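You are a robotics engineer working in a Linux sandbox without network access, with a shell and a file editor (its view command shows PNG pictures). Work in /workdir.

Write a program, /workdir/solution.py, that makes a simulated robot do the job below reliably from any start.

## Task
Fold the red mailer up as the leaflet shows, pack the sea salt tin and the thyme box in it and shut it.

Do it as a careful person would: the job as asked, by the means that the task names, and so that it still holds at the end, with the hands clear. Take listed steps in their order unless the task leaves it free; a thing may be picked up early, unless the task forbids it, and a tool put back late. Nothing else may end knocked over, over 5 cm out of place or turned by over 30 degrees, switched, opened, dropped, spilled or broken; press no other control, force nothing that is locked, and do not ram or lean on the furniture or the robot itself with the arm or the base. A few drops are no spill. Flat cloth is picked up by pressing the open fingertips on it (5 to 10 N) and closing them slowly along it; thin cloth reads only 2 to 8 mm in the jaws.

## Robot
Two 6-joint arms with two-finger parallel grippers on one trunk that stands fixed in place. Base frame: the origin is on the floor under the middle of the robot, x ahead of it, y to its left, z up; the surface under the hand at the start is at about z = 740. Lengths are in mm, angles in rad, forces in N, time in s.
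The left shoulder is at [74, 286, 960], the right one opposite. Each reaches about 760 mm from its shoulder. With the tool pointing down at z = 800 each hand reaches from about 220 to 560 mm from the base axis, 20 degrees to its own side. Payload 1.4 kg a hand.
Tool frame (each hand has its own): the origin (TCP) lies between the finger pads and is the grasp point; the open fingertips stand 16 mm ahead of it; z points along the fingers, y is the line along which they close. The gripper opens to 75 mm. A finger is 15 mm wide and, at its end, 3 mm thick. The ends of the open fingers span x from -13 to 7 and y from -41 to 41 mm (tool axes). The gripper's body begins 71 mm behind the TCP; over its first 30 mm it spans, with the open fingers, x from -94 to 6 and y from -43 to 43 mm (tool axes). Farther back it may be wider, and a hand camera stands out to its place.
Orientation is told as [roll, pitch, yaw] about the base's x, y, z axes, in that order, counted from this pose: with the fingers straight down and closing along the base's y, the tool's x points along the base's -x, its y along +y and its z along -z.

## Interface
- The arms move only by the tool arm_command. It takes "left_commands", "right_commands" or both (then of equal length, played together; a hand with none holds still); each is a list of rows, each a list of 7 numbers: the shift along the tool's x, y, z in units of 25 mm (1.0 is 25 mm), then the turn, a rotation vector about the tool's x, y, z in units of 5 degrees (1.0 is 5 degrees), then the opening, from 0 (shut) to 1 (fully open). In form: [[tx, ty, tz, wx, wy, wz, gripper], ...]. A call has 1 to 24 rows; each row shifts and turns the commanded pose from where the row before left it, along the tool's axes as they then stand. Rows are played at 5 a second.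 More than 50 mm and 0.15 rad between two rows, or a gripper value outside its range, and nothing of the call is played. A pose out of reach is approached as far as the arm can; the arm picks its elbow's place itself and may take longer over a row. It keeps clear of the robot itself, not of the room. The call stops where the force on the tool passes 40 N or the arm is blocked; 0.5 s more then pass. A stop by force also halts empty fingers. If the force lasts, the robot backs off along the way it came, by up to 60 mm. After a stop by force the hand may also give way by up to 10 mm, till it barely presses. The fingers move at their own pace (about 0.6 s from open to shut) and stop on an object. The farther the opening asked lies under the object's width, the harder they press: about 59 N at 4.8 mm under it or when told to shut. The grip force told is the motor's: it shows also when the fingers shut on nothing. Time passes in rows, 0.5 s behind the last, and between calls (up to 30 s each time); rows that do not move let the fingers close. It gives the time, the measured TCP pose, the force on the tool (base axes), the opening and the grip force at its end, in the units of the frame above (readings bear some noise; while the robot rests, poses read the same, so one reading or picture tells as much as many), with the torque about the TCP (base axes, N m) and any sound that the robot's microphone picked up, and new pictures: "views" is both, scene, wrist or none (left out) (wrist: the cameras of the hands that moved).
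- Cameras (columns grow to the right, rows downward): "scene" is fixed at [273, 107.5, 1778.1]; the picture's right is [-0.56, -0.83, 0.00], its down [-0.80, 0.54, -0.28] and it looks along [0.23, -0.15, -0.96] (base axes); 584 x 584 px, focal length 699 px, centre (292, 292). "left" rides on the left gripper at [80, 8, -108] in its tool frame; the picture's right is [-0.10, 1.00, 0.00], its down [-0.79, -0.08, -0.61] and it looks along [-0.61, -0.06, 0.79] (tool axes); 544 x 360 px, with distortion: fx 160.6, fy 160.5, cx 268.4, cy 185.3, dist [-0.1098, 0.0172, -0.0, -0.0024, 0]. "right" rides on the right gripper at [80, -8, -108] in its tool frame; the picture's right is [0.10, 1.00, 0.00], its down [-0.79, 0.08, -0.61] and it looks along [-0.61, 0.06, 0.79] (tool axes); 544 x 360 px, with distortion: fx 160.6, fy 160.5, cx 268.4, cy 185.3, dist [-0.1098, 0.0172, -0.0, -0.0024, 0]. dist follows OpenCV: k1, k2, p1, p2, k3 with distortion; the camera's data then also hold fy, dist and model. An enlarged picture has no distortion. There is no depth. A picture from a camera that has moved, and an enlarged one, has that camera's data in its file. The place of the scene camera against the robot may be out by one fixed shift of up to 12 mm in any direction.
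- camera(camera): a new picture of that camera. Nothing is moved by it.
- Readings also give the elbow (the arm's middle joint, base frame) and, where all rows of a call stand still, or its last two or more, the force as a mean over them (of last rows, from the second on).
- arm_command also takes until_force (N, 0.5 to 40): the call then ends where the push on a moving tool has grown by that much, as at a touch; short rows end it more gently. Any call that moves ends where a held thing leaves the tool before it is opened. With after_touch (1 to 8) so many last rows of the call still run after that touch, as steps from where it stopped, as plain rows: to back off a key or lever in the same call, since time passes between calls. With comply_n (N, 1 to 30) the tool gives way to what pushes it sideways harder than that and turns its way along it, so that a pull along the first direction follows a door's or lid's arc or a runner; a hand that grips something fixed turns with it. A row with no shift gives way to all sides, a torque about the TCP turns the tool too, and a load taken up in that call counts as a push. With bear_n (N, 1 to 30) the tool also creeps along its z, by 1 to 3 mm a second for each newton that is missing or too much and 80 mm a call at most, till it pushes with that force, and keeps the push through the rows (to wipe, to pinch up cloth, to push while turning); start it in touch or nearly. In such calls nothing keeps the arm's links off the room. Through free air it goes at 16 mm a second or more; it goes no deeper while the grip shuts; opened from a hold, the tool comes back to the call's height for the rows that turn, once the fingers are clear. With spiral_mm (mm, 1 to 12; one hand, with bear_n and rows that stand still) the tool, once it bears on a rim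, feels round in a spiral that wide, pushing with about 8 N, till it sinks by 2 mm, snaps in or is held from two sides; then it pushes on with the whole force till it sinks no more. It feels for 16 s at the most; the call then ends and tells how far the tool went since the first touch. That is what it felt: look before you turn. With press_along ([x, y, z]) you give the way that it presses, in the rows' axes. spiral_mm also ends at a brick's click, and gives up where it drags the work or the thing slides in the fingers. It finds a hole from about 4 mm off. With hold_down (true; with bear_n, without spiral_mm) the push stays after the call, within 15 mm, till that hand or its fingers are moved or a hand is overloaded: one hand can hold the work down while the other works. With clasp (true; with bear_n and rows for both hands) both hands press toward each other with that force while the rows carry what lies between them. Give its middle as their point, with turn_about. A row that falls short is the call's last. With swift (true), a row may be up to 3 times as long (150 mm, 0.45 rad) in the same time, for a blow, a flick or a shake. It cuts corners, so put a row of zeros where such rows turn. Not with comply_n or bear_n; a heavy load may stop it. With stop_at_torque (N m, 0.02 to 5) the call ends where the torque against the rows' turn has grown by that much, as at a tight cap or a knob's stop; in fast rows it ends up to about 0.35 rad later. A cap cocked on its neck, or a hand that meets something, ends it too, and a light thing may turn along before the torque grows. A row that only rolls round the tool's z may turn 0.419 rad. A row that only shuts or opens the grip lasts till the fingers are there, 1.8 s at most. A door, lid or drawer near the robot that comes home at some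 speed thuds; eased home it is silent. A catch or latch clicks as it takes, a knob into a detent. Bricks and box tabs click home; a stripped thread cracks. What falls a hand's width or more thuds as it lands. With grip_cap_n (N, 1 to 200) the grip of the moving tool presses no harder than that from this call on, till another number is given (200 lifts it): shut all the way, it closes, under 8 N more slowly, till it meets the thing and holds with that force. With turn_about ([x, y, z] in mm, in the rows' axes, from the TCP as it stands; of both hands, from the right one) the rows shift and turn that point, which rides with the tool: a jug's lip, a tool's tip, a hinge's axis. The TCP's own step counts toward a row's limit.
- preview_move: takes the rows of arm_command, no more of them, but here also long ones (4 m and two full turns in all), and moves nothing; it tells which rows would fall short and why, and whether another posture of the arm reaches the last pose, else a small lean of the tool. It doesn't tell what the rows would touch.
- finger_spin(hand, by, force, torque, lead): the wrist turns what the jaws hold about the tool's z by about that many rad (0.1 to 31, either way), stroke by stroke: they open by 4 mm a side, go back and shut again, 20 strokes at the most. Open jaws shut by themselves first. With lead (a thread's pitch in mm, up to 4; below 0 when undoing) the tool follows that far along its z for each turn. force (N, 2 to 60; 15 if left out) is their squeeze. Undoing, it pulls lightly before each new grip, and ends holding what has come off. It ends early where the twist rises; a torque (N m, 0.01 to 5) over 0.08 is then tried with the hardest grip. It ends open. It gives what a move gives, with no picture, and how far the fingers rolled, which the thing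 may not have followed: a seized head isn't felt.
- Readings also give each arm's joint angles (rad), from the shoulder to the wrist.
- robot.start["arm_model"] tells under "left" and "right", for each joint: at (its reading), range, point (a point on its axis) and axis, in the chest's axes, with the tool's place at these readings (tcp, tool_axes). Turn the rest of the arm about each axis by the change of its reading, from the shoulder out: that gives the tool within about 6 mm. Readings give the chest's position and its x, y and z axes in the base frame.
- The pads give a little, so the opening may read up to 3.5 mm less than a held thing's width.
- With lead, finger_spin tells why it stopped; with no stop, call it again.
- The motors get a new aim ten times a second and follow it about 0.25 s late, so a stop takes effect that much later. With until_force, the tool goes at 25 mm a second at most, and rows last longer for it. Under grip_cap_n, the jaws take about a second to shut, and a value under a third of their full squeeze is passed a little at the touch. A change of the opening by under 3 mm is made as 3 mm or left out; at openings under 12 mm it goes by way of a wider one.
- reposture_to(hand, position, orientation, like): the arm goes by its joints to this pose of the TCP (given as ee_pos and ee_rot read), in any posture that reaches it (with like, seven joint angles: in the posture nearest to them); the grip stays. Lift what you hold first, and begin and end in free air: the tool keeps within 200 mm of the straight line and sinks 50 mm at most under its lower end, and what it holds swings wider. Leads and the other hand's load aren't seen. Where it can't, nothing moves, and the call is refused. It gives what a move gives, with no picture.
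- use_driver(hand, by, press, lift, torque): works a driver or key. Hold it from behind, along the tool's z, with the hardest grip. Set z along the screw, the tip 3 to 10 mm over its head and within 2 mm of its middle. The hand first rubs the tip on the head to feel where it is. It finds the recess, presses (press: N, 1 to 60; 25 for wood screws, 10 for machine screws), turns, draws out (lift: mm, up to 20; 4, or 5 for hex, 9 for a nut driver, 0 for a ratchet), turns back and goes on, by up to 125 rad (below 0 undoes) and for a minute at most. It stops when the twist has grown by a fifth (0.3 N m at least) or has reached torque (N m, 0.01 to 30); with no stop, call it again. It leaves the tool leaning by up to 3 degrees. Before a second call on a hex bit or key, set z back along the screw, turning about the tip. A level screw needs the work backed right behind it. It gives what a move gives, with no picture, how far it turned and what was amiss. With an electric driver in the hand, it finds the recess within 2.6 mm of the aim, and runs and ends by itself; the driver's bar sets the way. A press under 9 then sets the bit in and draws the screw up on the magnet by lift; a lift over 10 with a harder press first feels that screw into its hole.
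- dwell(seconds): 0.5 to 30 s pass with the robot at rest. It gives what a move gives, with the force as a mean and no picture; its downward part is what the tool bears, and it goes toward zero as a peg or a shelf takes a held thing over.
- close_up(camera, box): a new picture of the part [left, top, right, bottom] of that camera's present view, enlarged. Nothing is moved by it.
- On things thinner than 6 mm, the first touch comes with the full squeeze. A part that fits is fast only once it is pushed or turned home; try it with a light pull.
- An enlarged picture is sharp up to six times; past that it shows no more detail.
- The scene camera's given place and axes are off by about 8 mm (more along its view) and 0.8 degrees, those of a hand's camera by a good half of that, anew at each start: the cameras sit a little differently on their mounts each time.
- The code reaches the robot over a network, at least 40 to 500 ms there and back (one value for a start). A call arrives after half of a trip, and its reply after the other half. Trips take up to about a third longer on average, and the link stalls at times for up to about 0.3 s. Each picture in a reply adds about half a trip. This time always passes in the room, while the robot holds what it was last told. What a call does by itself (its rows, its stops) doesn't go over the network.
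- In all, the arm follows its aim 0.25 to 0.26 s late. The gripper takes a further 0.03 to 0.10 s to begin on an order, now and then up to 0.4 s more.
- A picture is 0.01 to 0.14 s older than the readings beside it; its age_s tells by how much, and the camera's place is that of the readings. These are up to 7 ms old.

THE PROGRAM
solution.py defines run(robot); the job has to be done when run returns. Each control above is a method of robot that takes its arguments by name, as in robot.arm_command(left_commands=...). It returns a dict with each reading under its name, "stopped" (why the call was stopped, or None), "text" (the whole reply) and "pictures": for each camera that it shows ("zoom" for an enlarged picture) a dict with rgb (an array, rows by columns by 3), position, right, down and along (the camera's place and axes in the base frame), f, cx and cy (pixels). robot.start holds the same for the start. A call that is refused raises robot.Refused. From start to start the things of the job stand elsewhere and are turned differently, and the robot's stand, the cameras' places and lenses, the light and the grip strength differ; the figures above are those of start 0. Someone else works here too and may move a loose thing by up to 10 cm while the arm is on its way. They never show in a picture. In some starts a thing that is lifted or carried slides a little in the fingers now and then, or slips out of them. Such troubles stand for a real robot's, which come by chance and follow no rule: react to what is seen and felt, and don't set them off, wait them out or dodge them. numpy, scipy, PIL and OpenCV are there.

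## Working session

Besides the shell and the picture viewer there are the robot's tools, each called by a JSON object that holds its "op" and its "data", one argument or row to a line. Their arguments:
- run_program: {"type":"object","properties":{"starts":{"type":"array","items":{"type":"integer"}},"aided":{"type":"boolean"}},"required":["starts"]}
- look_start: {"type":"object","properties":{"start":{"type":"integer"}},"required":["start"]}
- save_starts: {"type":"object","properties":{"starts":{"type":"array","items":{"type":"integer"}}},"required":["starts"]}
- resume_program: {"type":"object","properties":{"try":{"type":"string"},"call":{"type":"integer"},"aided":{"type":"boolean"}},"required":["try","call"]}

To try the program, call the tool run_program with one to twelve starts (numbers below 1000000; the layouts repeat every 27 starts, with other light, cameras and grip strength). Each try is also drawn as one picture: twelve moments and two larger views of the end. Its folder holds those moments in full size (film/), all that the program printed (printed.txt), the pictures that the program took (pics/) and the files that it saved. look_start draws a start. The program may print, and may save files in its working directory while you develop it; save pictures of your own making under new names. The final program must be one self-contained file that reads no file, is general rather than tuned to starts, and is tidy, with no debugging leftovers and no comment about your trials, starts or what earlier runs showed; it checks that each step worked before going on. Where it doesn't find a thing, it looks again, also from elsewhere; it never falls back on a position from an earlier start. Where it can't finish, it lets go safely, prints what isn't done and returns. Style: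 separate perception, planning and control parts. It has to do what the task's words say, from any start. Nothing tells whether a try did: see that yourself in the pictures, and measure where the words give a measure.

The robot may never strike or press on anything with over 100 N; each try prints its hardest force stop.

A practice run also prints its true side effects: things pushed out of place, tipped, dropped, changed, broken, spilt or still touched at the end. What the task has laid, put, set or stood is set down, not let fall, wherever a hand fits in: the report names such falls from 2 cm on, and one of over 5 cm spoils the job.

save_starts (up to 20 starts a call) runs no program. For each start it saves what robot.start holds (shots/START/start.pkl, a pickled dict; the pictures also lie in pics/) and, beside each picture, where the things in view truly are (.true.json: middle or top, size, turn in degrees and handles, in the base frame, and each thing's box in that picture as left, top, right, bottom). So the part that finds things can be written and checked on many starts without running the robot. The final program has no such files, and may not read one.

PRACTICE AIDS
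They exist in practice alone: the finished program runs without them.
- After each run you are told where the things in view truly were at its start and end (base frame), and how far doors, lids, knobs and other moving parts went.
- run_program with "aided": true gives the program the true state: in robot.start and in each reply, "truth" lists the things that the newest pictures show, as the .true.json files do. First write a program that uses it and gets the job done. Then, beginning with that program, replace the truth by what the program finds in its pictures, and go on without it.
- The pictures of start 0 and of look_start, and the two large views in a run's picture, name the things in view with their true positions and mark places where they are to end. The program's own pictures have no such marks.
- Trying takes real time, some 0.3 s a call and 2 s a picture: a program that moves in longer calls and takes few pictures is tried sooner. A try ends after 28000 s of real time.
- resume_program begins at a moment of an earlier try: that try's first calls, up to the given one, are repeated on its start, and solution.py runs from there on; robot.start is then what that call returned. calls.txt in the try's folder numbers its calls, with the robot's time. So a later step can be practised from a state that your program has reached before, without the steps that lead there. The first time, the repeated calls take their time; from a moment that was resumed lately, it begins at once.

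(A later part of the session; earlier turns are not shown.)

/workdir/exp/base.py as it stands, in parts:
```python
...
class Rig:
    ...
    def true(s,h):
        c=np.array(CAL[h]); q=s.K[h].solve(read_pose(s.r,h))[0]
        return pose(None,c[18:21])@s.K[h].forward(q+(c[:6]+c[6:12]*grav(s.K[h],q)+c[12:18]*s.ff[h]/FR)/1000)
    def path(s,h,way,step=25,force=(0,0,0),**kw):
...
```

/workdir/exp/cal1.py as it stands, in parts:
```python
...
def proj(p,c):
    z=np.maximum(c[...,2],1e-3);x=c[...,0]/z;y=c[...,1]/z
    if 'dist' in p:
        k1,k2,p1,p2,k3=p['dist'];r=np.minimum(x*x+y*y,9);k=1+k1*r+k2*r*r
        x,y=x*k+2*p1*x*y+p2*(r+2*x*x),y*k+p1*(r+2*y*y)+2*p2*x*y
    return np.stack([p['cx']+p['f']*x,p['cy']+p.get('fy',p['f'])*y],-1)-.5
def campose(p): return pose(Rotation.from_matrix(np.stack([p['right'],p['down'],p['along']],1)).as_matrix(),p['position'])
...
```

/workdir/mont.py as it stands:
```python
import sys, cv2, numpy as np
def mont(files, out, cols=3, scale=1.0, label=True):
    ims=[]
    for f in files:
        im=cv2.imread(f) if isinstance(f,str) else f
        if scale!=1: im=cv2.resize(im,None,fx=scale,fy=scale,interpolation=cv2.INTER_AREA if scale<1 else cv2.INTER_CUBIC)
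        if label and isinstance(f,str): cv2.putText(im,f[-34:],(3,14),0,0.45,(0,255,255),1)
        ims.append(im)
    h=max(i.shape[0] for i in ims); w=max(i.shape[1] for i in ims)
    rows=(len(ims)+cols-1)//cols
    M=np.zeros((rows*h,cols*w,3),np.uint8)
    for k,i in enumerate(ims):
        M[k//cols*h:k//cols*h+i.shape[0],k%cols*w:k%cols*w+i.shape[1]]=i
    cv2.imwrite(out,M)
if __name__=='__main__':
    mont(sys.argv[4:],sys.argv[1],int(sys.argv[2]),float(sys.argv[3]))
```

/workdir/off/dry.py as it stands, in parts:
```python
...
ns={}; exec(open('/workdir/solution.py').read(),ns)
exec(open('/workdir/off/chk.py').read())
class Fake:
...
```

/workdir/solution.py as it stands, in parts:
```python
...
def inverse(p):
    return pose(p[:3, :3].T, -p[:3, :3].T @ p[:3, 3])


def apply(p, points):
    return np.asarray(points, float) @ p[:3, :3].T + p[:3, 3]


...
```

{"op": "resume_program", "data": {
  "try": "051_start9",
  "call": 484,
  "aided": true
}}

```text
start 9: the program ran to its end; ended at 869 s after 187 calls; force stops 0; side effects: none; picture: runs/057_start9/film.png
truly, at the start (base frame, mm): red mailer middle [419.0, -27.0, 741.0], turned -90.0 degrees; sea salt tin middle [388.0, 271.0, 749.0], turned 149.0 degrees; red mailer inside top [423.0, -27.0, 743.0], turned -90.0 degrees; thyme box middle [570.0, -241.0, 749.0], turned -82.0 degrees; grooved side middle [339.0, -555.0, 764.0], turned 90.0 degrees; red mailer left front ear middle [337.0, 81.0, 741.0], turned to -0.0 degrees (shut 90.0, open 0.0); grooved side middle [410.0, -555.0, 764.0], turned -90.0 degrees; red mailer left inner wall middle [419.0, 159.0, 741.0], turned to 0.0 degrees (shut 90.0, open 0.0); red mailer left wall top middle [419.0, 126.0, 741.0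], turned to 0.0 degrees (shut 90.0, open 0.0); red mailer left outer wall middle [419.0, 92.0, 741.0], turned to -0.0 degrees (shut 90.0, open 0.0); red mailer front wall middle [336.0, -27.0, 741.0], turned to 0.0 degrees (shut 90.0, open 0.0); red mailer left back ear middle [501.0, 81.0, 741.0], turned to 0.0 degrees (shut 90.0, open 0.0); carved tile middle [499.0, -540.0, 748.0], turned -96.0 degrees; carved tile middle [499.0, -620.0, 748.0], turned -86.0 degrees; red mailer back wall middle [502.0, -27.0, 741.0], turned to -0.0 degrees (shut 90.0, open 0.0); red mailer right inner wall middle [419.0, -213.0, 741.0], turned to 0.0 degrees (shut 90.0, open 0.0)
truly, at the end (base frame, mm): red mailer middle [428.0, -3.0, 741.0], turned -93.0 degrees; sea salt tin middle [436.0, 32.0, 752.0], turned 177.0 degrees; red mailer inside top [432.0, -3.0, 743.0], turned -93.0 degrees; thyme box middle [428.0, -38.0, 752.0], turned 176.0 degrees; grooved side middle [339.0, -555.0, 764.0], turned 90.0 degrees; grooved side middle [410.0, -555.0, 764.0], turned -90.0 degrees; red mailer right wall top middle [423.0, -88.0, 802.0], turned to 93.6 degrees (shut 90.0, open 0.0); red mailer left wall top middle [433.0, 82.0, 802.0], turned to 93.6 degrees (shut 90.0, open 0.0); red mailer left front ear middle [403.0, 84.0, 771.0], turned to 89.5 degrees (shut 90.0, open 0.0); red mailer right outer wall middle [423.0, -91.0, 772.0], turned to 89.6 degrees (shut 90.0, open 0.0); red mailer left outer wall middle [433.0, 85.0, 772.0], turned to 89.6 degrees (shut 90.0, open 0.0); bamboo tray middle [450.0, 530.0, 750.0], turned -90.0 degrees; red mailer right inner wall middle [423.0, -84.0, 772.0], turned to 85.7 degrees (shut 90.0, open 0.0); red mailer left inner wall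 middle [433.0, 78.0, 772.0], turned to 85.8 degrees (shut 90.0, open 0.0); red mailer right lid wing middle [425.0, -75.0, 778.0], turned to 103.0 degrees (shut 90.0, open 0.0); red mailer left lid wing middle [433.0, 69.0, 778.0], turned to 103.1 degrees (shut 90.0, open 0.0)
truly, parts that move: red mailer left front ear turns from 90 (shut) to 0 (open) degrees: -0 at the start, -0 to 89.5 on the way, 89.5 at the end; red mailer left inner wall turns from 90 (shut) to 0 (open) degrees: 0 at the start, 0 to 85.8 on the way, 85.8 at the end; red mailer left wall top turns from 90 (shut) to 0 (open) degrees: 0 at the start, 0 to 93.7 on the way, 93.6 at the end; red mailer left outer wall turns from 90 (shut) to 0 (open) degrees: -0 at the start, -0 to 89.6 on the way, 89.6 at the end; red mailer front wall turns from 90 (shut) to 0 (open) degrees: 0 at the start, 0 to 90.7 on the way, 89.3 at the end; red mailer left back ear turns from 90 (shut) to 0 (open) degrees: 0 at the start, 0 to 89.5 on the way, 89.5 at the end; red mailer back wall turns from 90 (shut) to 0 (open) degrees: -0 at the start, -0 to 91.3 on the way, 91.1 at the end; red mailer right inner wall turns from 90 (shut) to 0 (open) degrees: 0 at the start, 0 to 85.7 on the way, 85.7 at the end
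grasp m-1,-2,0 g3 F2,-4,2 lfe=90 liw=86 lwt=94 low=90 fw=90 lbe=90 bw=90 riw=86 row=90 rwt=95 rbe=90 rfe=90 @395,0,742,-90,t0
steady m0,3,1 g3 F1,-3,20  @419,-1,742,-90,t1
free m2,5,-1 g30 F1,0,-5 
moved  
picked m-1,2,0 g52 F-1,-6,4 
over m-1,-1,0 g52 F-6,-6,0 seU=-31
down m1,2,3 g52 F-4,-2,6 seV=9
out m-2,-1,4 g60 F6,6,0 
packed m-1,2,0 g75 F1,-6,-2 
picked m0,1,-2 g47 F1,17,0 
over m0,0,0 g47 F8,-6,0 thU=31
down m-1,-1,1 g47 F0,-2,6 thV=3
out m1,-3,2 g56 F-4,6,1 thU=34
packed m4,2,-2 g74 F-1,-8,-2 
MARK packed 663.8
grasp m-1,2,0 g3 F0,-1,4  @421,0,742,-90,t0
steady m0,3,1 g3 F-1,4,16  @419,0,742,-90,t1
tgrasp m0,0,-4 g2 F2,-2,2 
115 m0,0,6 g2 F-1,-7,6 bw=85 l=-33 tf=110
pressed m0,-3,0 g2 F-2,4,6 fw=88 bw=91 l=-2 tf=65
free m0,3,3 g30 F-1,-1,-4 
wing m0,-2,2 g0 F-1,14,-1 
82 m0,-4,1 g0 F-3,8,-2 llw=81
157 m0,1,1 g0 F-4,-7,3 llw=172
rel m-3,5,3 g0 F1,-2,-3 llw=103
rel m4,3,2 g30 F-3,5,-4 l=-8
tgrasp m-2,2,1 g2 F-4,-5,1 seV=7 thU=32 thV=5 @424,0,743,-91,t1
pressed m-1,2,2 g2 F-1,1,9 l=-6 tf=70 @423,1,741,-91,t0
wing m1,-2,0 g0 F1,-14,1 
82 m-1,-1,1 g0 F3,9,-2 rlw=81
157 m-2,-2,2 g0 F5,-7,2 rlw=168
rel m4,0,2 g0 F-1,-1,-5 rlw=103 tf=72
rel m-1,3,7 g30 F3,5,-3 l=-8 tf=65
parked  fw=90
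MARK wings 802.8
above m0,-1,1 g62 F6,-11,-4 
pushed m1,-1,1 g62 F4,-12,2 l=13 tf=115
pinched m1,0,1 g35 F-5,14,2 l=15
  >> ['stopped in row 4 (right hand): the held thing left the tool; the commanded pose is now the measured one']
42 m-4,-1,6 g34 F1,-4,7 l=42 @425,6,741,-93,t0
54 m-2,-2,1 g34 F-7,2,1 l=58 tf=110 seU=-34 thU=35 thV=3 @428,4,741,-94,t0
66 m0,-3,-3 g33 F-1,-1,4 l=75 tf=101 @432,1,741,-93,t0
open m3,0,-4 g70 F4,-6,2 
down m6,-3,1 g70 F2,-1,11 l=92 tf=88 @427,-4,741,-93,t0
press m5,-2,2 g70 F3,-2,15 
press m5,-3,2 g70 F3,-3,20 
press m6,-3,0 g71 F-1,0,23 
shut m2,3,0 g70 F0,0,-6 
end  
later
```

View /workdir/runs/057_start9/film.png

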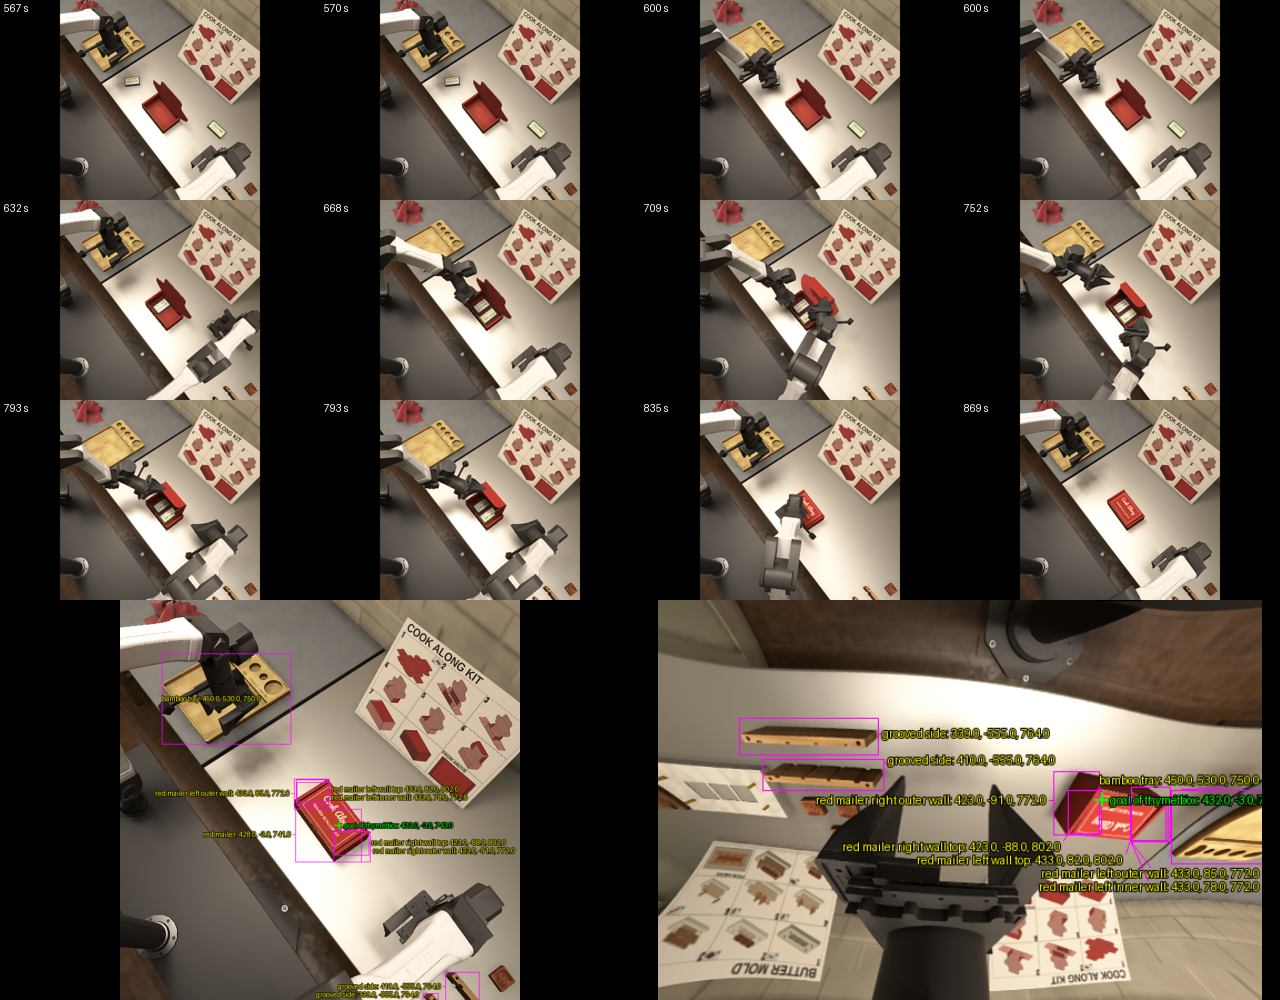

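```bash
cd /workdir; cat exp/cal1.py exp/cal2.py exp/cal9.py
```

```text
import pickle,sys
exec(open('/workdir/src/kin.py').read()+open('/workdir/src/blank.py').read())
from scipy.ndimage import map_coordinates
np.set_printoptions(precision=3,suppress=True,linewidth=200)
_,EP,EN=cut_edges(5)
def proj(p,c):
    z=np.maximum(c[...,2],1e-3);x=c[...,0]/z;y=c[...,1]/z
    if 'dist' in p:
        k1,k2,p1,p2,k3=p['dist'];r=np.minimum(x*x+y*y,9);k=1+k1*r+k2*r*r
        x,y=x*k+2*p1*x*y+p2*(r+2*x*x),y*k+p1*(r+2*y*y)+2*p2*x*y
    return np.stack([p['cx']+p['f']*x,p['cy']+p.get('fy',p['f'])*y],-1)-.5
def campose(p): return pose(Rotation.from_matrix(np.stack([p['right'],p['down'],p['along']],1)).as_matrix(),p['position'])
def fit(p,C):
    im=cv2.GaussianBlur(p['rgb'].astype('f'),(0,0),.7); R,G,B=im.transpose(2,0,1)
    red=(R-2*G+B)/(R+G+40)
    H,W=red.shape
    for reach in (24,16,10,6,4,3,3,3):
        T=inverse(C); P=EP.copy(); P[((C[:3,3]-P)*EN).sum(1)>0,2]=0
        c=apply(T,P); a=proj(p,c); t=proj(p,apply(T,P+np.cross(Z,EN)))-a; o=proj(p,apply(T,P+EN))-a
        n=np.stack([t[:,1],-t[:,0]],1); n/=np.linalg.norm(n,axis=1)[:,None]+1e-9; n*=np.sign((n*o).sum(1))[:,None]
        ok=(c[:,2]>30)&(a>4).all(1)&(a[:,0]<W-5)&(a[:,1]<H-5)&(np.hypot(c[:,0],c[:,1])<2.4*c[:,2])
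        s=np.arange(-reach-3,reach+3.01,.5); xy=a[:,None]+s[None,:,None]*n[:,None]
        pr=map_coordinates(red,[xy[...,1],xy[...,0]],order=1,mode='nearest'); pg=map_coordinates(G,[xy[...,1],xy[...,0]],order=1,mode='nearest')
        gr=pg[:,7:-5]-pg[:,5:-7]
        good=(pr[:,:-12]>.2)&(pr[:,12:]<.12)&(pg[:,12:]>pg[:,:-12]+25)
        sc=np.where(good,gr,0); k=np.clip(sc.argmax(1),1,sc.shape[1]-2); i=np.arange(len(k)); ok&=sc[i,k]>4
        y0,y1,y2=gr[i,k-1],gr[i,k],gr[i,k+1]; d=s[k+6]+.5*np.clip(.5*(y0-y2)/(y0-2*y1+y2-1e-6),-1,1)
        if ok.sum()<30: return None
        P,n,tg=P[ok],n[ok],(a+n*d[:,None])[ok]
        for it in range(3):
            f=lambda x:((proj(p,apply(inverse(C@pose(rotvec(x[3:]/200),x[:3])),P))-tg)*n).sum(1)
            r=f(np.zeros(6)); J=np.stack([(f(e*.01)-r)/.01 for e in np.eye(6)],1); w=1/(1+(r/(reach/5))**2)
            A=J.T@(J*w[:,None])+np.eye(6)*1e-2; x=-np.linalg.solve(A,J.T@(r*w)); C=C@pose(rotvec(x[3:]/200),x[:3])
    return C,len(P),np.median(abs(r)),np.sqrt(np.diag(np.linalg.inv(A))).max(),(P,n,tg)
if __name__=='__main__':
  M=pose(turn(Z,-90),[419,-27,740]); out={}
  for st in (9,36,63):
    out[st]=[]
    for e in pickle.load(open(f'/workdir/runs/007_start{st}/data.pkl','rb'))[1:]:
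        h=e['h'];p=e['r']['pictures'][h]; C0=campose(p); f=fit(p,inverse(M)@C0)
        if f is None: continue
        C=M@f[0]; T0=read_pose(e['move'],h); mount=inverse(T0)@C0; T=C@inverse(mount)
        if st==9 and h=='left': print(h,f[1],'%.2f %.2f'%f[2:4],(T[:3,3]-T0[:3,3]).round(1),np.degrees(rotlog(T0[:3,:3].T@T[:3,:3])).round(1),mount[:3,3].round(1))
        out[st].append(dict(h=h,C0=C0,C=C,n=f[1],res=f[2],sd=f[3],obs=f[4],move=e['move'],cmd=e['cmd'],aim=e['aim'],ff=e['ff'],p={k:v for k,v in p.items() if k!='rgb'}))
  pickle.dump(out,open('/workdir/exp/cal1.pkl','wb'))
from cal1 import *
from scipy.optimize import least_squares
np.set_printoptions(precision=2,suppress=True,linewidth=200)
s=pickle.load(open('/workdir/shots/0/start.pkl','rb'))
K={h:Kinematics(s['arm_model'][h],np.array([0,0,960.])) for h in('left','right')}
MO={}
for h in K:
    ms=[]
    for i in range(27):
        t=pickle.load(open(f'/workdir/shots/{i}/start.pkl','rb')); ms.append(inverse(read_pose(t,h))@campose(t['pictures'][h]))
    ms=np.array(ms); MO[h]=pose(Rotation.from_matrix(ms[:,:3,:3]).mean().as_matrix(),ms[:,:3,3].mean(0)); print(h,MO[h][:3].round(4).tolist(),ms[:,:3,3].std(0))
def grav(k,q):
    T,p,a=k.chain(q)
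    ms=[(1,(p[1]+p[2])/2,1.4),(2,(p[2]+p[3])/2,1.0),(3,(p[3]+p[4])/2,.45),(4,p[5],.4),(5,apply(T,[-40,0,-90]),.7)]
    return np.array([sum(np.cross((c-p[j])/1000,[0,0,-9.81*m])@a[j] for l,c,m in ms if l>=j) for j in range(6)])
out=pickle.load(open('/workdir/exp/cal1.pkl','rb'))
for st in out:
  for h in K:
    D=[d for d in out[st] if d['h']==h and d['res']<.3 and d['sd']<1.5]; k=K[h]
    Q=[k.solve(d['C0']@inverse(MO[h]))[0] for d in D]; G=[grav(k,q) for q in Q]
    rows=[];ys=[]
    for d,q,g in zip(D,Q,G):
        T,p,a=k.chain(q); E=d['C']@inverse(MO[h]); y=np.r_[E[:3,3]-T[:3,3],rotlog(E[:3,:3]@T[:3,:3].T)*200]
        J=np.vstack([np.cross(a,T[:3,3]-p).T,a.T*200])/1000
        C=T@MO[h]; R=C[:3,:3]
        Jm=np.block([[T[:3,:3],np.cross(R.T,T[:3,3]-C[:3,3]).T/1000],[np.zeros((3,3)),R*.2]])
        Jb=np.zeros((6,4)); Jb[:3,:3]=np.eye(3); Jb[:,3]=np.r_[np.cross(Z,T[:3,3]-[419,-27,0]),Z*200]/1000
        rows.append(dict(o=J,m=Jm,g=(J*g)[:,1:5],s=(J*np.tanh(g/.05))[:,3:],b=J*np.sign(d['ff']),base=Jb,sin=J*np.sin(q),cos=J*np.cos(q))); ys.append(y)
    y=np.concatenate(ys); print('==',st,h,len(D),'raw',np.sqrt((y.reshape(-1,6)**2).mean(0)))
    for keys in (['o','m'],['o','m','g'],['o','m','g','s','b'],['o','m','g','s','b','base']):
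        A=np.vstack([np.hstack([r[kk] for kk in keys]) for r in rows]); x=np.linalg.solve(A.T@A+np.eye(A.shape[1])*1e-3,A.T@y)
        e=(y-A@x).reshape(-1,6); print(keys,e.std(0))
        if len(keys)==5:
            i=0
            for kk in keys: n=rows[0][kk].shape[1]; print('    ',kk,x[i:i+n].round(1),end=''); i+=n
            print()
CAL={'left': [-7.29, -11.68, -3.73, -8.27, -11.68, -5.5, 0.0, 0.91, 2.52, 5.45, -1.09, -0.5, -3.81, -1.62, -0.71, -1.84, -1.99, -1.46, -0.1, 1.47, -2.19], 'right': [7.42, -18.07, 4.91, 21.51, 34.23, 8.08, 0.0, 1.06, 1.65, 6.23, 3.97, -0.49, -3.76, -2.73, -1.01, -0.6, -0.94, -1.2, 8.59, 2.9, -2.5]}
```

```bash
cd /workdir && python3 mont.py pics/m.png 7 0.45 $(for i in $(seq 0 27); do echo shots/$i/pics/000_scene.png; done); ls runs/057_start9/pics | head -8; cat runs/057_start9/pics/$(ls runs/057_start9/pics | grep zoom.json | head -1); grep -l '"left"\|"right"' runs/*/pics/*zoom.json 2>/dev/null | wc -l
```

```text
538_scene.json
538_scene.png
544_zoom.json
544_zoom.png
549_zoom.json
549_zoom.png
551_zoom.json
551_zoom.png
{"position": [181.2, -243.1, 1740.4], "right": [0.7867, -0.6174, 0.0], "down": [-0.5686, -0.7245, -0.3895], "along": [0.2405, 0.3064, -0.921], "f": 1741.5, "cx": 257.2, "cy": 163.4, "age_s": 0.046}1154
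```

View /workdir/pics/m.png

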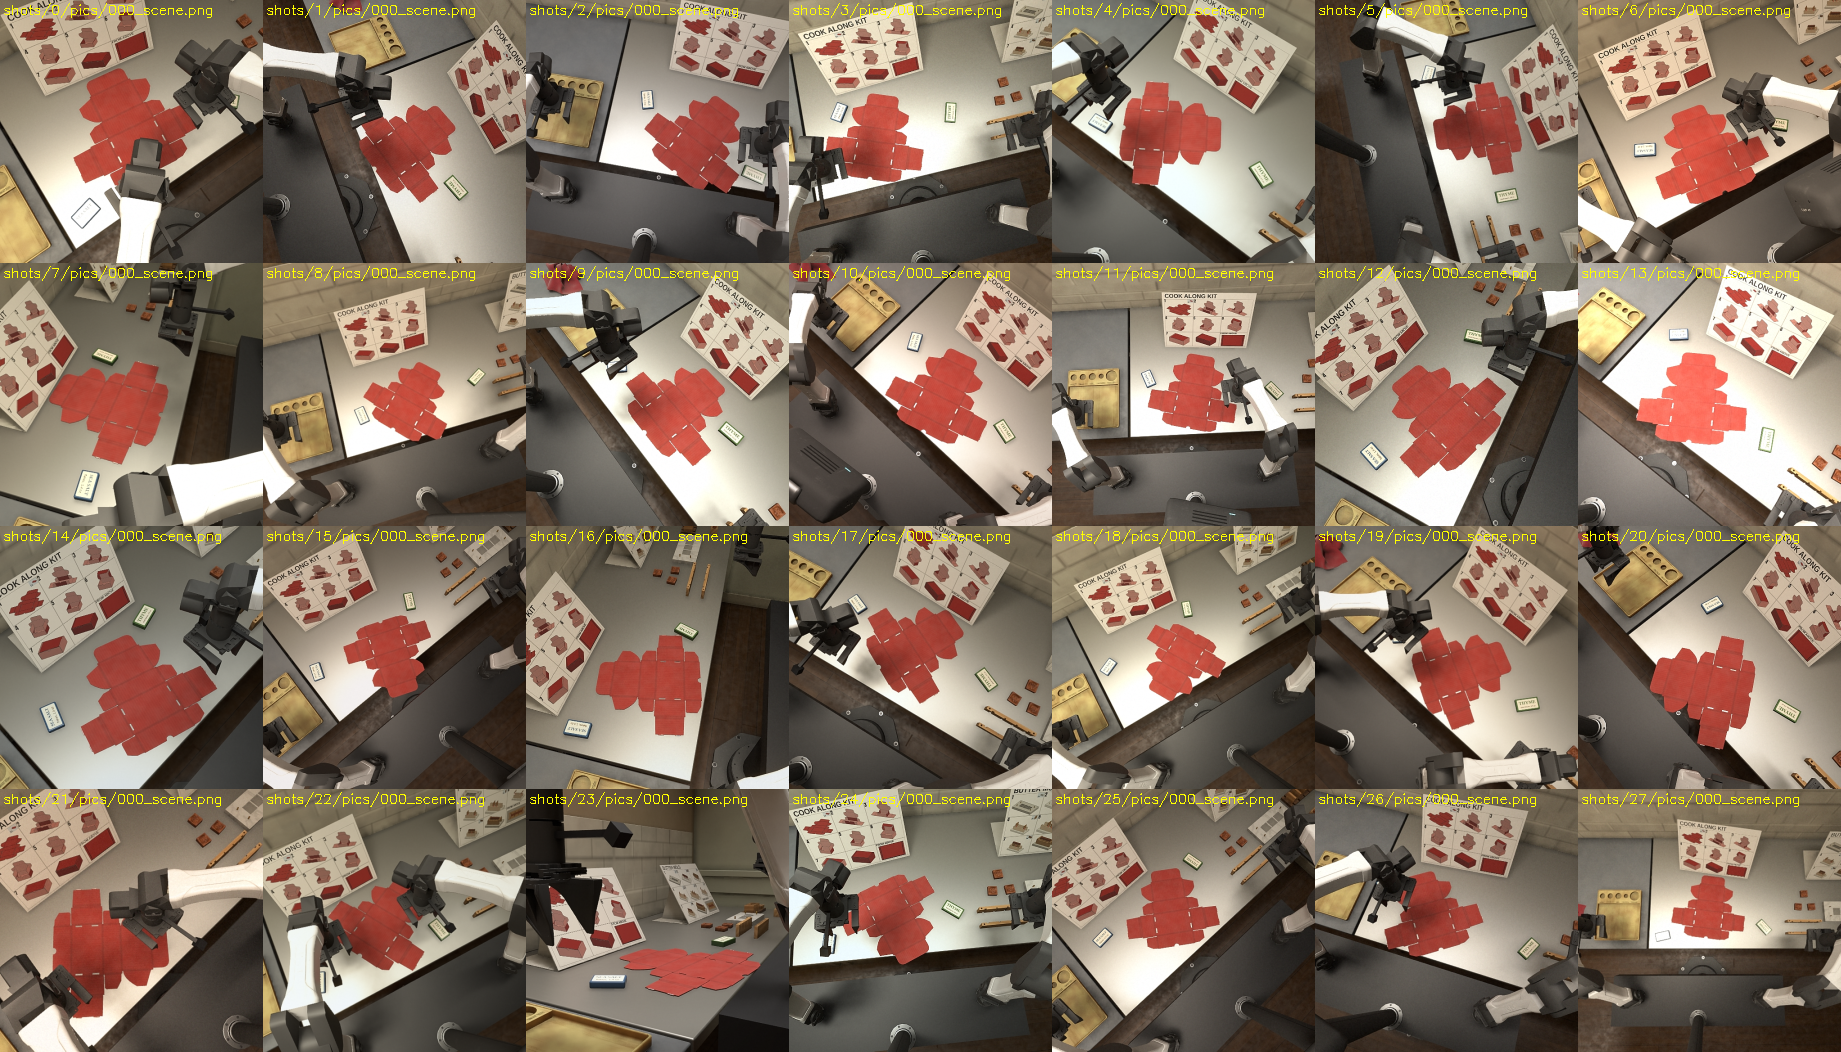

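```bash
cd /workdir && cat > off/things.py <<'E'
import json,glob,pickle,numpy as np
def things(i):
    out={}
    for f in glob.glob(f'/workdir/shots/{i}/pics/*.true.json'):
        d=json.load(open(f)); d=d if isinstance(d,list) else d.get('things',d)
        for t in d:
            c=t.get('centre') or t.get('top')
            if c: out[t['name'],round(c[0]),round(c[1])]=t
    return out
def find(i,n): return [t for k,t in things(i).items() if k[0]==n][0]
if __name__=='__main__':
  for i in range(27):
    T=things(i); s=''
    for n in('red mailer','sea salt tin','thyme box'):
        t=[t for k,t in T.items() if k[0]==n]; s+=' %4d,%4d,%4d |'%(*t[0]['centre'][:2],t[0]['yaw']) if t else ' ? |'
    o=sorted([(abs(k[2]),k) for k in T if not k[0].startswith(('red mailer','sea','thyme','goal'))])
    print('%2d'%i,s,' '.join('%s(%d,%d)'%(k[0][:4],k[1],k[2]) for _,k in [x for x in o if x[1][2]>0][:1]+[x for x in o if x[1][2]<0][:3]))
  print({k[0]:t.get('size') for k,t in T.items() if not k[0].startswith('red')})
E
python3 off/things.py
cat > off/ortho.py <<'E'
import pickle,sys,numpy as np,cv2
ims=[]
for i in map(int,sys.argv[1:]):
    p=pickle.load(open(f'/workdir/shots/{i}/start.pkl','rb'))['pictures']['scene']
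    x,y=np.meshgrid(np.arange(900,100,-4.),np.arange(650,-650,-4.),indexing='ij'); d=np.stack([x,y,x*0+740],-1)-p['position']; z=d@p['along']
    im=cv2.remap(p['rgb'],(p['cx']+p['f']*(d@p['right'])/z).astype('f'),(p['cy']+p['f']*(d@p['down'])/z).astype('f'),1)[...,::-1].copy()
    for k in range(200,900,100): im[(900-k)//4,::6]=(255,255,0)
    cv2.putText(im,str(i),(2,14),0,.5,(0,255,255)); ims.append(im)
while len(ims)%5: ims.append(im*0)
cv2.imwrite('/workdir/pics/m.png',np.vstack([np.hstack(ims[i:i+5]) for i in range(0,len(ims),5)]))
E
python3 off/ortho.py $(seq 0 22) 50 24 25 26
```

```text
 0   473, -49, -97 |  374, 216, -77 |  426,-377,  42 | 
 1   418,  39, -77 |  410, 328,  42 |  574,-185, 106 | carv(550,-490) groo(390,-505) groo(460,-505)
 2   312,-124,-118 |  503,  97,-165 |  262,-390,  76 | bamb(399,430)
 3   395, 116,-111 |  611, 230, -33 |  496,-258, -18 | carv(499,-490) groo(339,-505) groo(410,-505)
 4   416, 174,-148 |  316, 347,  97 |  511,-260,-115 | carv(500,-440) groo(340,-455) groo(410,-455)
 5   507,   4,  83 |  290, 331,  61 |  461,-302,  -6 | carv(450,-440) groo(290,-455) groo(360,-455)
 6   354,  18, -96 |  536, 215,  65 |  386,-290,-130 | 
 7   482, -90, -92 |  514, 221,  95 |  637,-289, -11 | bamb(500,480)
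 8   346, -27,-136 |  377, 183,   9 |  410,-434, 120 | bamb(400,480) carv(449,-590) groo(289,-605) groo(360,-605)
 9   419, -27, -90 |  388, 271, 149 |  570,-241, -82 | carv(499,-540) groo(339,-555) groo(410,-555)
10   364,  23, -74 |  519, 289,-152 |  482,-246,-106 | bamb(450,580) carv(499,-490) groo(339,-505) groo(410,-505)
11   390,  -9,-103 |  539, 203,  22 |  446,-418,  39 | bamb(450,480)
12   444,  19,-109 |  633, 244, -18 |  532,-337,-167 | bamb(500,530)
13   414, -38, -59 |  662, 226, 129 |  504,-331,-157 | bamb(499,530) carv(550,-540) groo(390,-555) groo(460,-555)
14   391, -56,-107 |  580, 177, -19 |  636,-287, -73 | bamb(450,480)
15   457, -70,  69 |  557, 287, 161 |  548,-290, 152 | bamb(500,530) carv(549,-540) groo(389,-555) groo(460,-555)
16   488, -40, -78 |  743, 226,   4 |  472,-283, -21 | bamb(550,480) carv(599,-590) groo(439,-605) groo(510,-605)
17   489, -61,-118 |  580, 221,-113 |  562,-411,  65 | carv(549,-540) groo(389,-555) groo(460,-555)
18   487, -63,  30 |  613, 326, -63 |  685,-188, 160 | bamb(500,580) carv(549,-490) groo(389,-505) groo(460,-505)
19   400, -76,-119 |  403, 192,  45 |  528,-396, -40 | groo(339,-655) groo(410,-655)
20   374,-174,  34 |  592, 112, 168 |  488,-400, 105 | bamb(450,430) carv(499,-640) groo(339,-655) groo(410,-655)
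21   441, 145, 139 |  326, 379, 164 |  403,-179,  66 | 
22   417,  55,-150 |  337, 337, 159 |  307,-192,-171 | 
23   368, -76, -98 |  533, 154,-153 |  419,-373,  79 | bamb(450,480) carv(499,-590) groo(339,-605) groo(410,-605)
24   482,  37, 113 |  328, 293,  -7 |  429,-250,-127 | carv(499,-440) groo(339,-455) groo(410,-455)
25   424, -32,-123 |  586, 257, -84 |  586,-309,  10 | bamb(450,580) carv(499,-490) groo(339,-505) groo(410,-505)
26   344, -24, -56 |  445, 256,-143 |  366,-441, -29 | carv(449,-590) groo(289,-605) groo(360,-605)
{'sea salt tin': [84.0, 52.0, 18.0], 'thyme box': [90.0, 48.0, 18.0], 'grooved side': [198.0, 13.0, 48.0], 'carved tile': [41.0, 41.0, 16.0]}
```

View /workdir/pics/m.png

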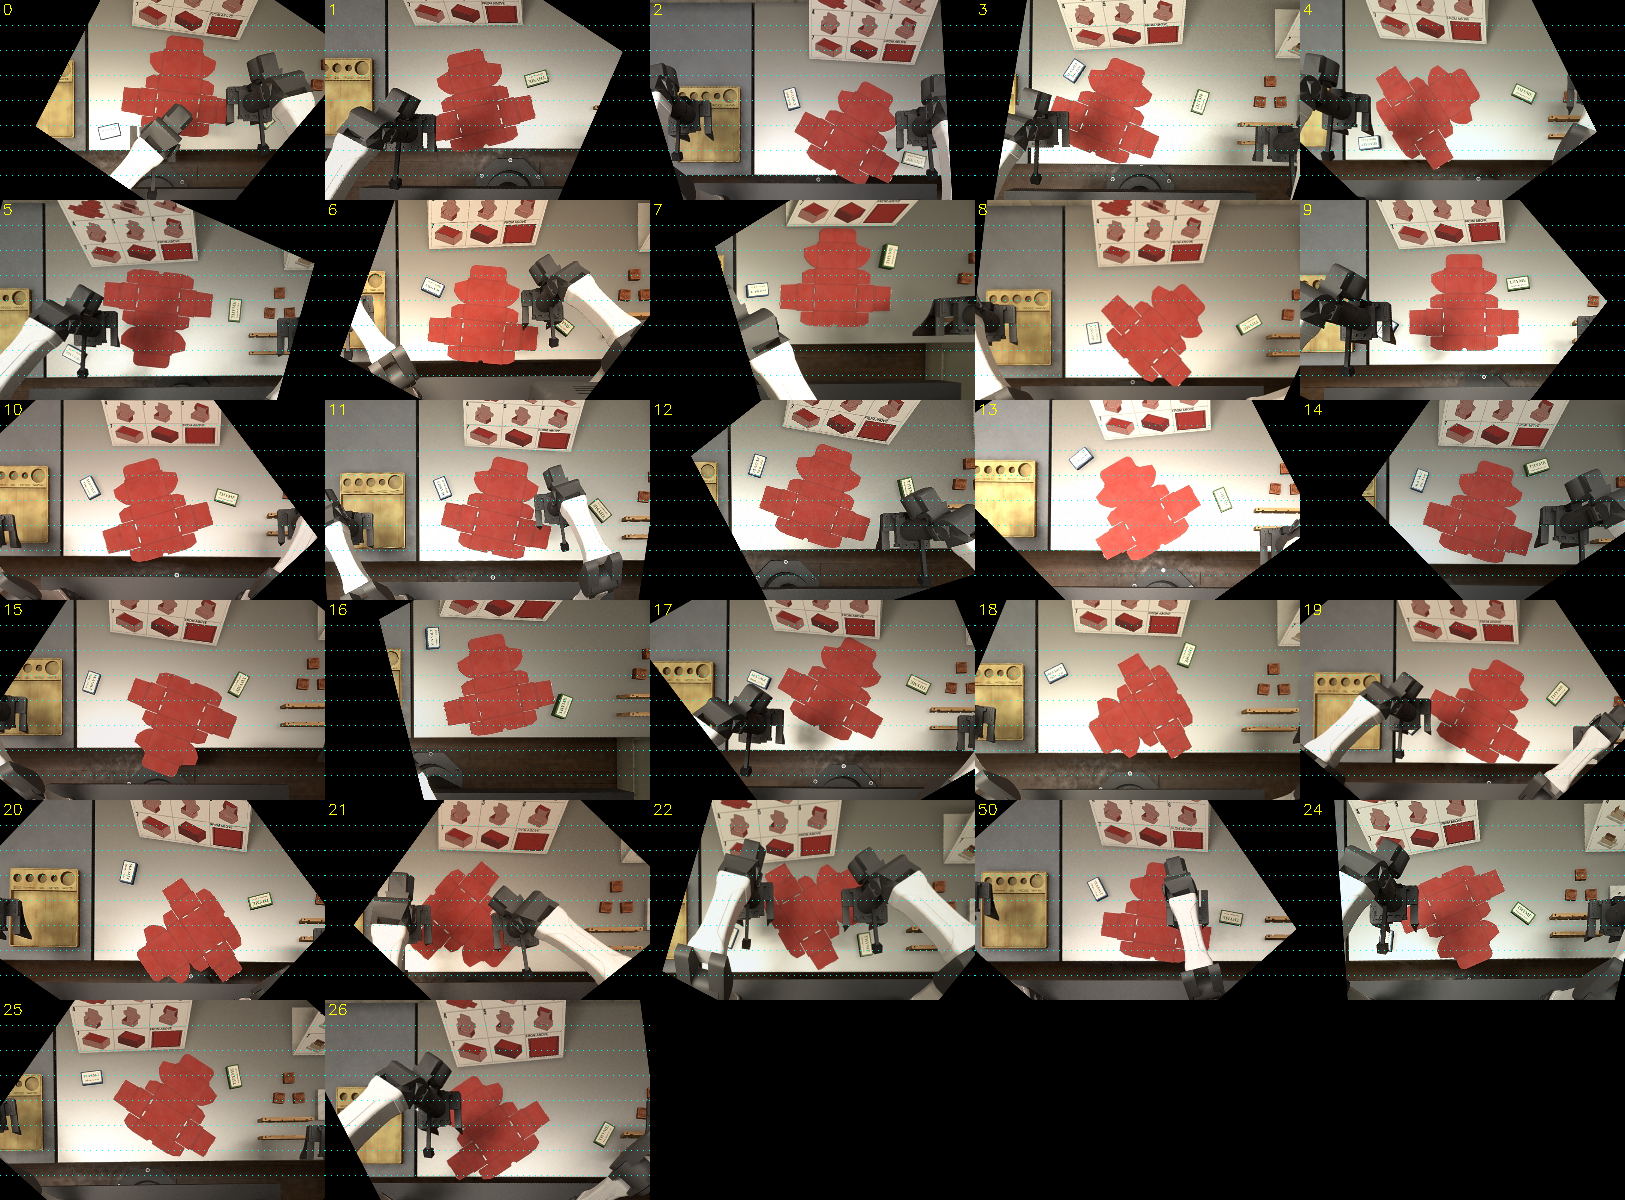

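```bash
cd /workdir
cat > off/crops.py <<'E'
import sys; sys.path[:0]=['/workdir/off','/workdir/exp']
from things import *; from cal1 import proj,campose,apply,inverse; import cv2
ims=[]
for i in (0,3,7,8,10,13,14,16,24,27,23,26):
  P=pickle.load(open(f'/workdir/shots/{i}/start.pkl','rb'))['pictures']
  for n,h in(('sea salt tin','left'),('thyme box','right')):
    for c in('scene',h):
        p=P[c]; q=apply(inverse(campose(p)),find(i,n)['centre']); x=proj(p,q); r=max(12,int(p['f']*70/np.linalg.norm(q)))
        im=cv2.resize(cv2.getRectSubPix(p['rgb'],(2*r,2*r),tuple(map(float,x))),(150,150),interpolation=cv2.INTER_CUBIC)[...,::-1].copy(); cv2.putText(im,f'{i}{c[0]}',(2,12),0,.4,(0,0,255)); ims.append(im)
cv2.imwrite('/workdir/pics/m.png',np.vstack([np.hstack(ims[i:i+8]) for i in range(0,len(ims),8)]))
E
python3 off/crops.py; cat runs/007_start9/solution.py | tail -32
```

```text
        r=s.robot.close_up(camera='scene',box=[int(x-r),int(y-r),int(x+r),int(y+r)]); s.note(r); return r
    def M(s):
        t=s.truth['red mailer']; return pose(turn(Z,t['yaw']),[*t['centre'][:2],740])
    def angles(s):
        t=s.truth['red mailer']
        return str(t['centre'])+' '+str(t['yaw'])+' '+str(t['tilt'])+' '+' '.join(''.join(w[0] for w in k.split())+'=%.1f'%t['now'] for k,t in s.truth.items() if abs(t.get('now',0))>0.5)
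    def save(s): pickle.dump(s.log,open('log.pkl','wb'))
def tool(tip,z,x,at=(0,0,16)):
    z=unit(z); x=unit(np.array(x,float)-z*(z@np.array(x,float))); R=np.stack([x,np.cross(z,x),z],1)
    return pose(R,np.array(tip,float)-R@np.array(at,float))
def run(robot):
    g=Rig(robot); M=g.M(); print(g.angles())
    rng=np.random.default_rng(1); data=[]
    park={'left':pose(TOOL_DOWN,[260,420,980]),'right':pose(TOOL_DOWN,[260,-420,980])}
    for h in park: g.go(h,park[h],step=40)
    r=g.look(); data.append(dict(h='scene',r=r))
    for h,sg in (('left',1),('right',-1)):
        n=0
        while n<26:
            tip=[rng.uniform(320,500),sg*rng.uniform(-90,130)-27,rng.uniform(790,850)]
            z=unit([rng.uniform(-.5,.7),sg*rng.uniform(-1,.35),-1]); a=rng.uniform(0,6.28)
            P=tool(tip,z,[np.cos(a),np.sin(a),0]); q,room=g.K[h].solve(P)
            if room<.25: continue
            q0=g.K[h].solve(g.aim[h])[0]
            way=[g.K[h].forward(q0+(q-q0)*t) for t in np.linspace(0,1,6)[1:]]
            if min(w[2,3] for w in way)<795 or abs(q-q0).max()>2: continue
            g.g[h]=float(n%2)
            g.path(h,way+[P],step=40); r=g.look(h); n+=1
            data.append(dict(h=h,r=r,move={k:v for k,v in g.r.items() if k!='pictures'},cmd=g.cmd[h],aim=P,ff=g.ff[h].copy()))
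        g.go(h,pose(g.aim[h][:3,:3],g.aim[h][:3,3]+[0,0,60])); g.go(h,park[h],step=40)
    print(list(r))
    pickle.dump(data,open('data.pkl','wb')); g.save()
```

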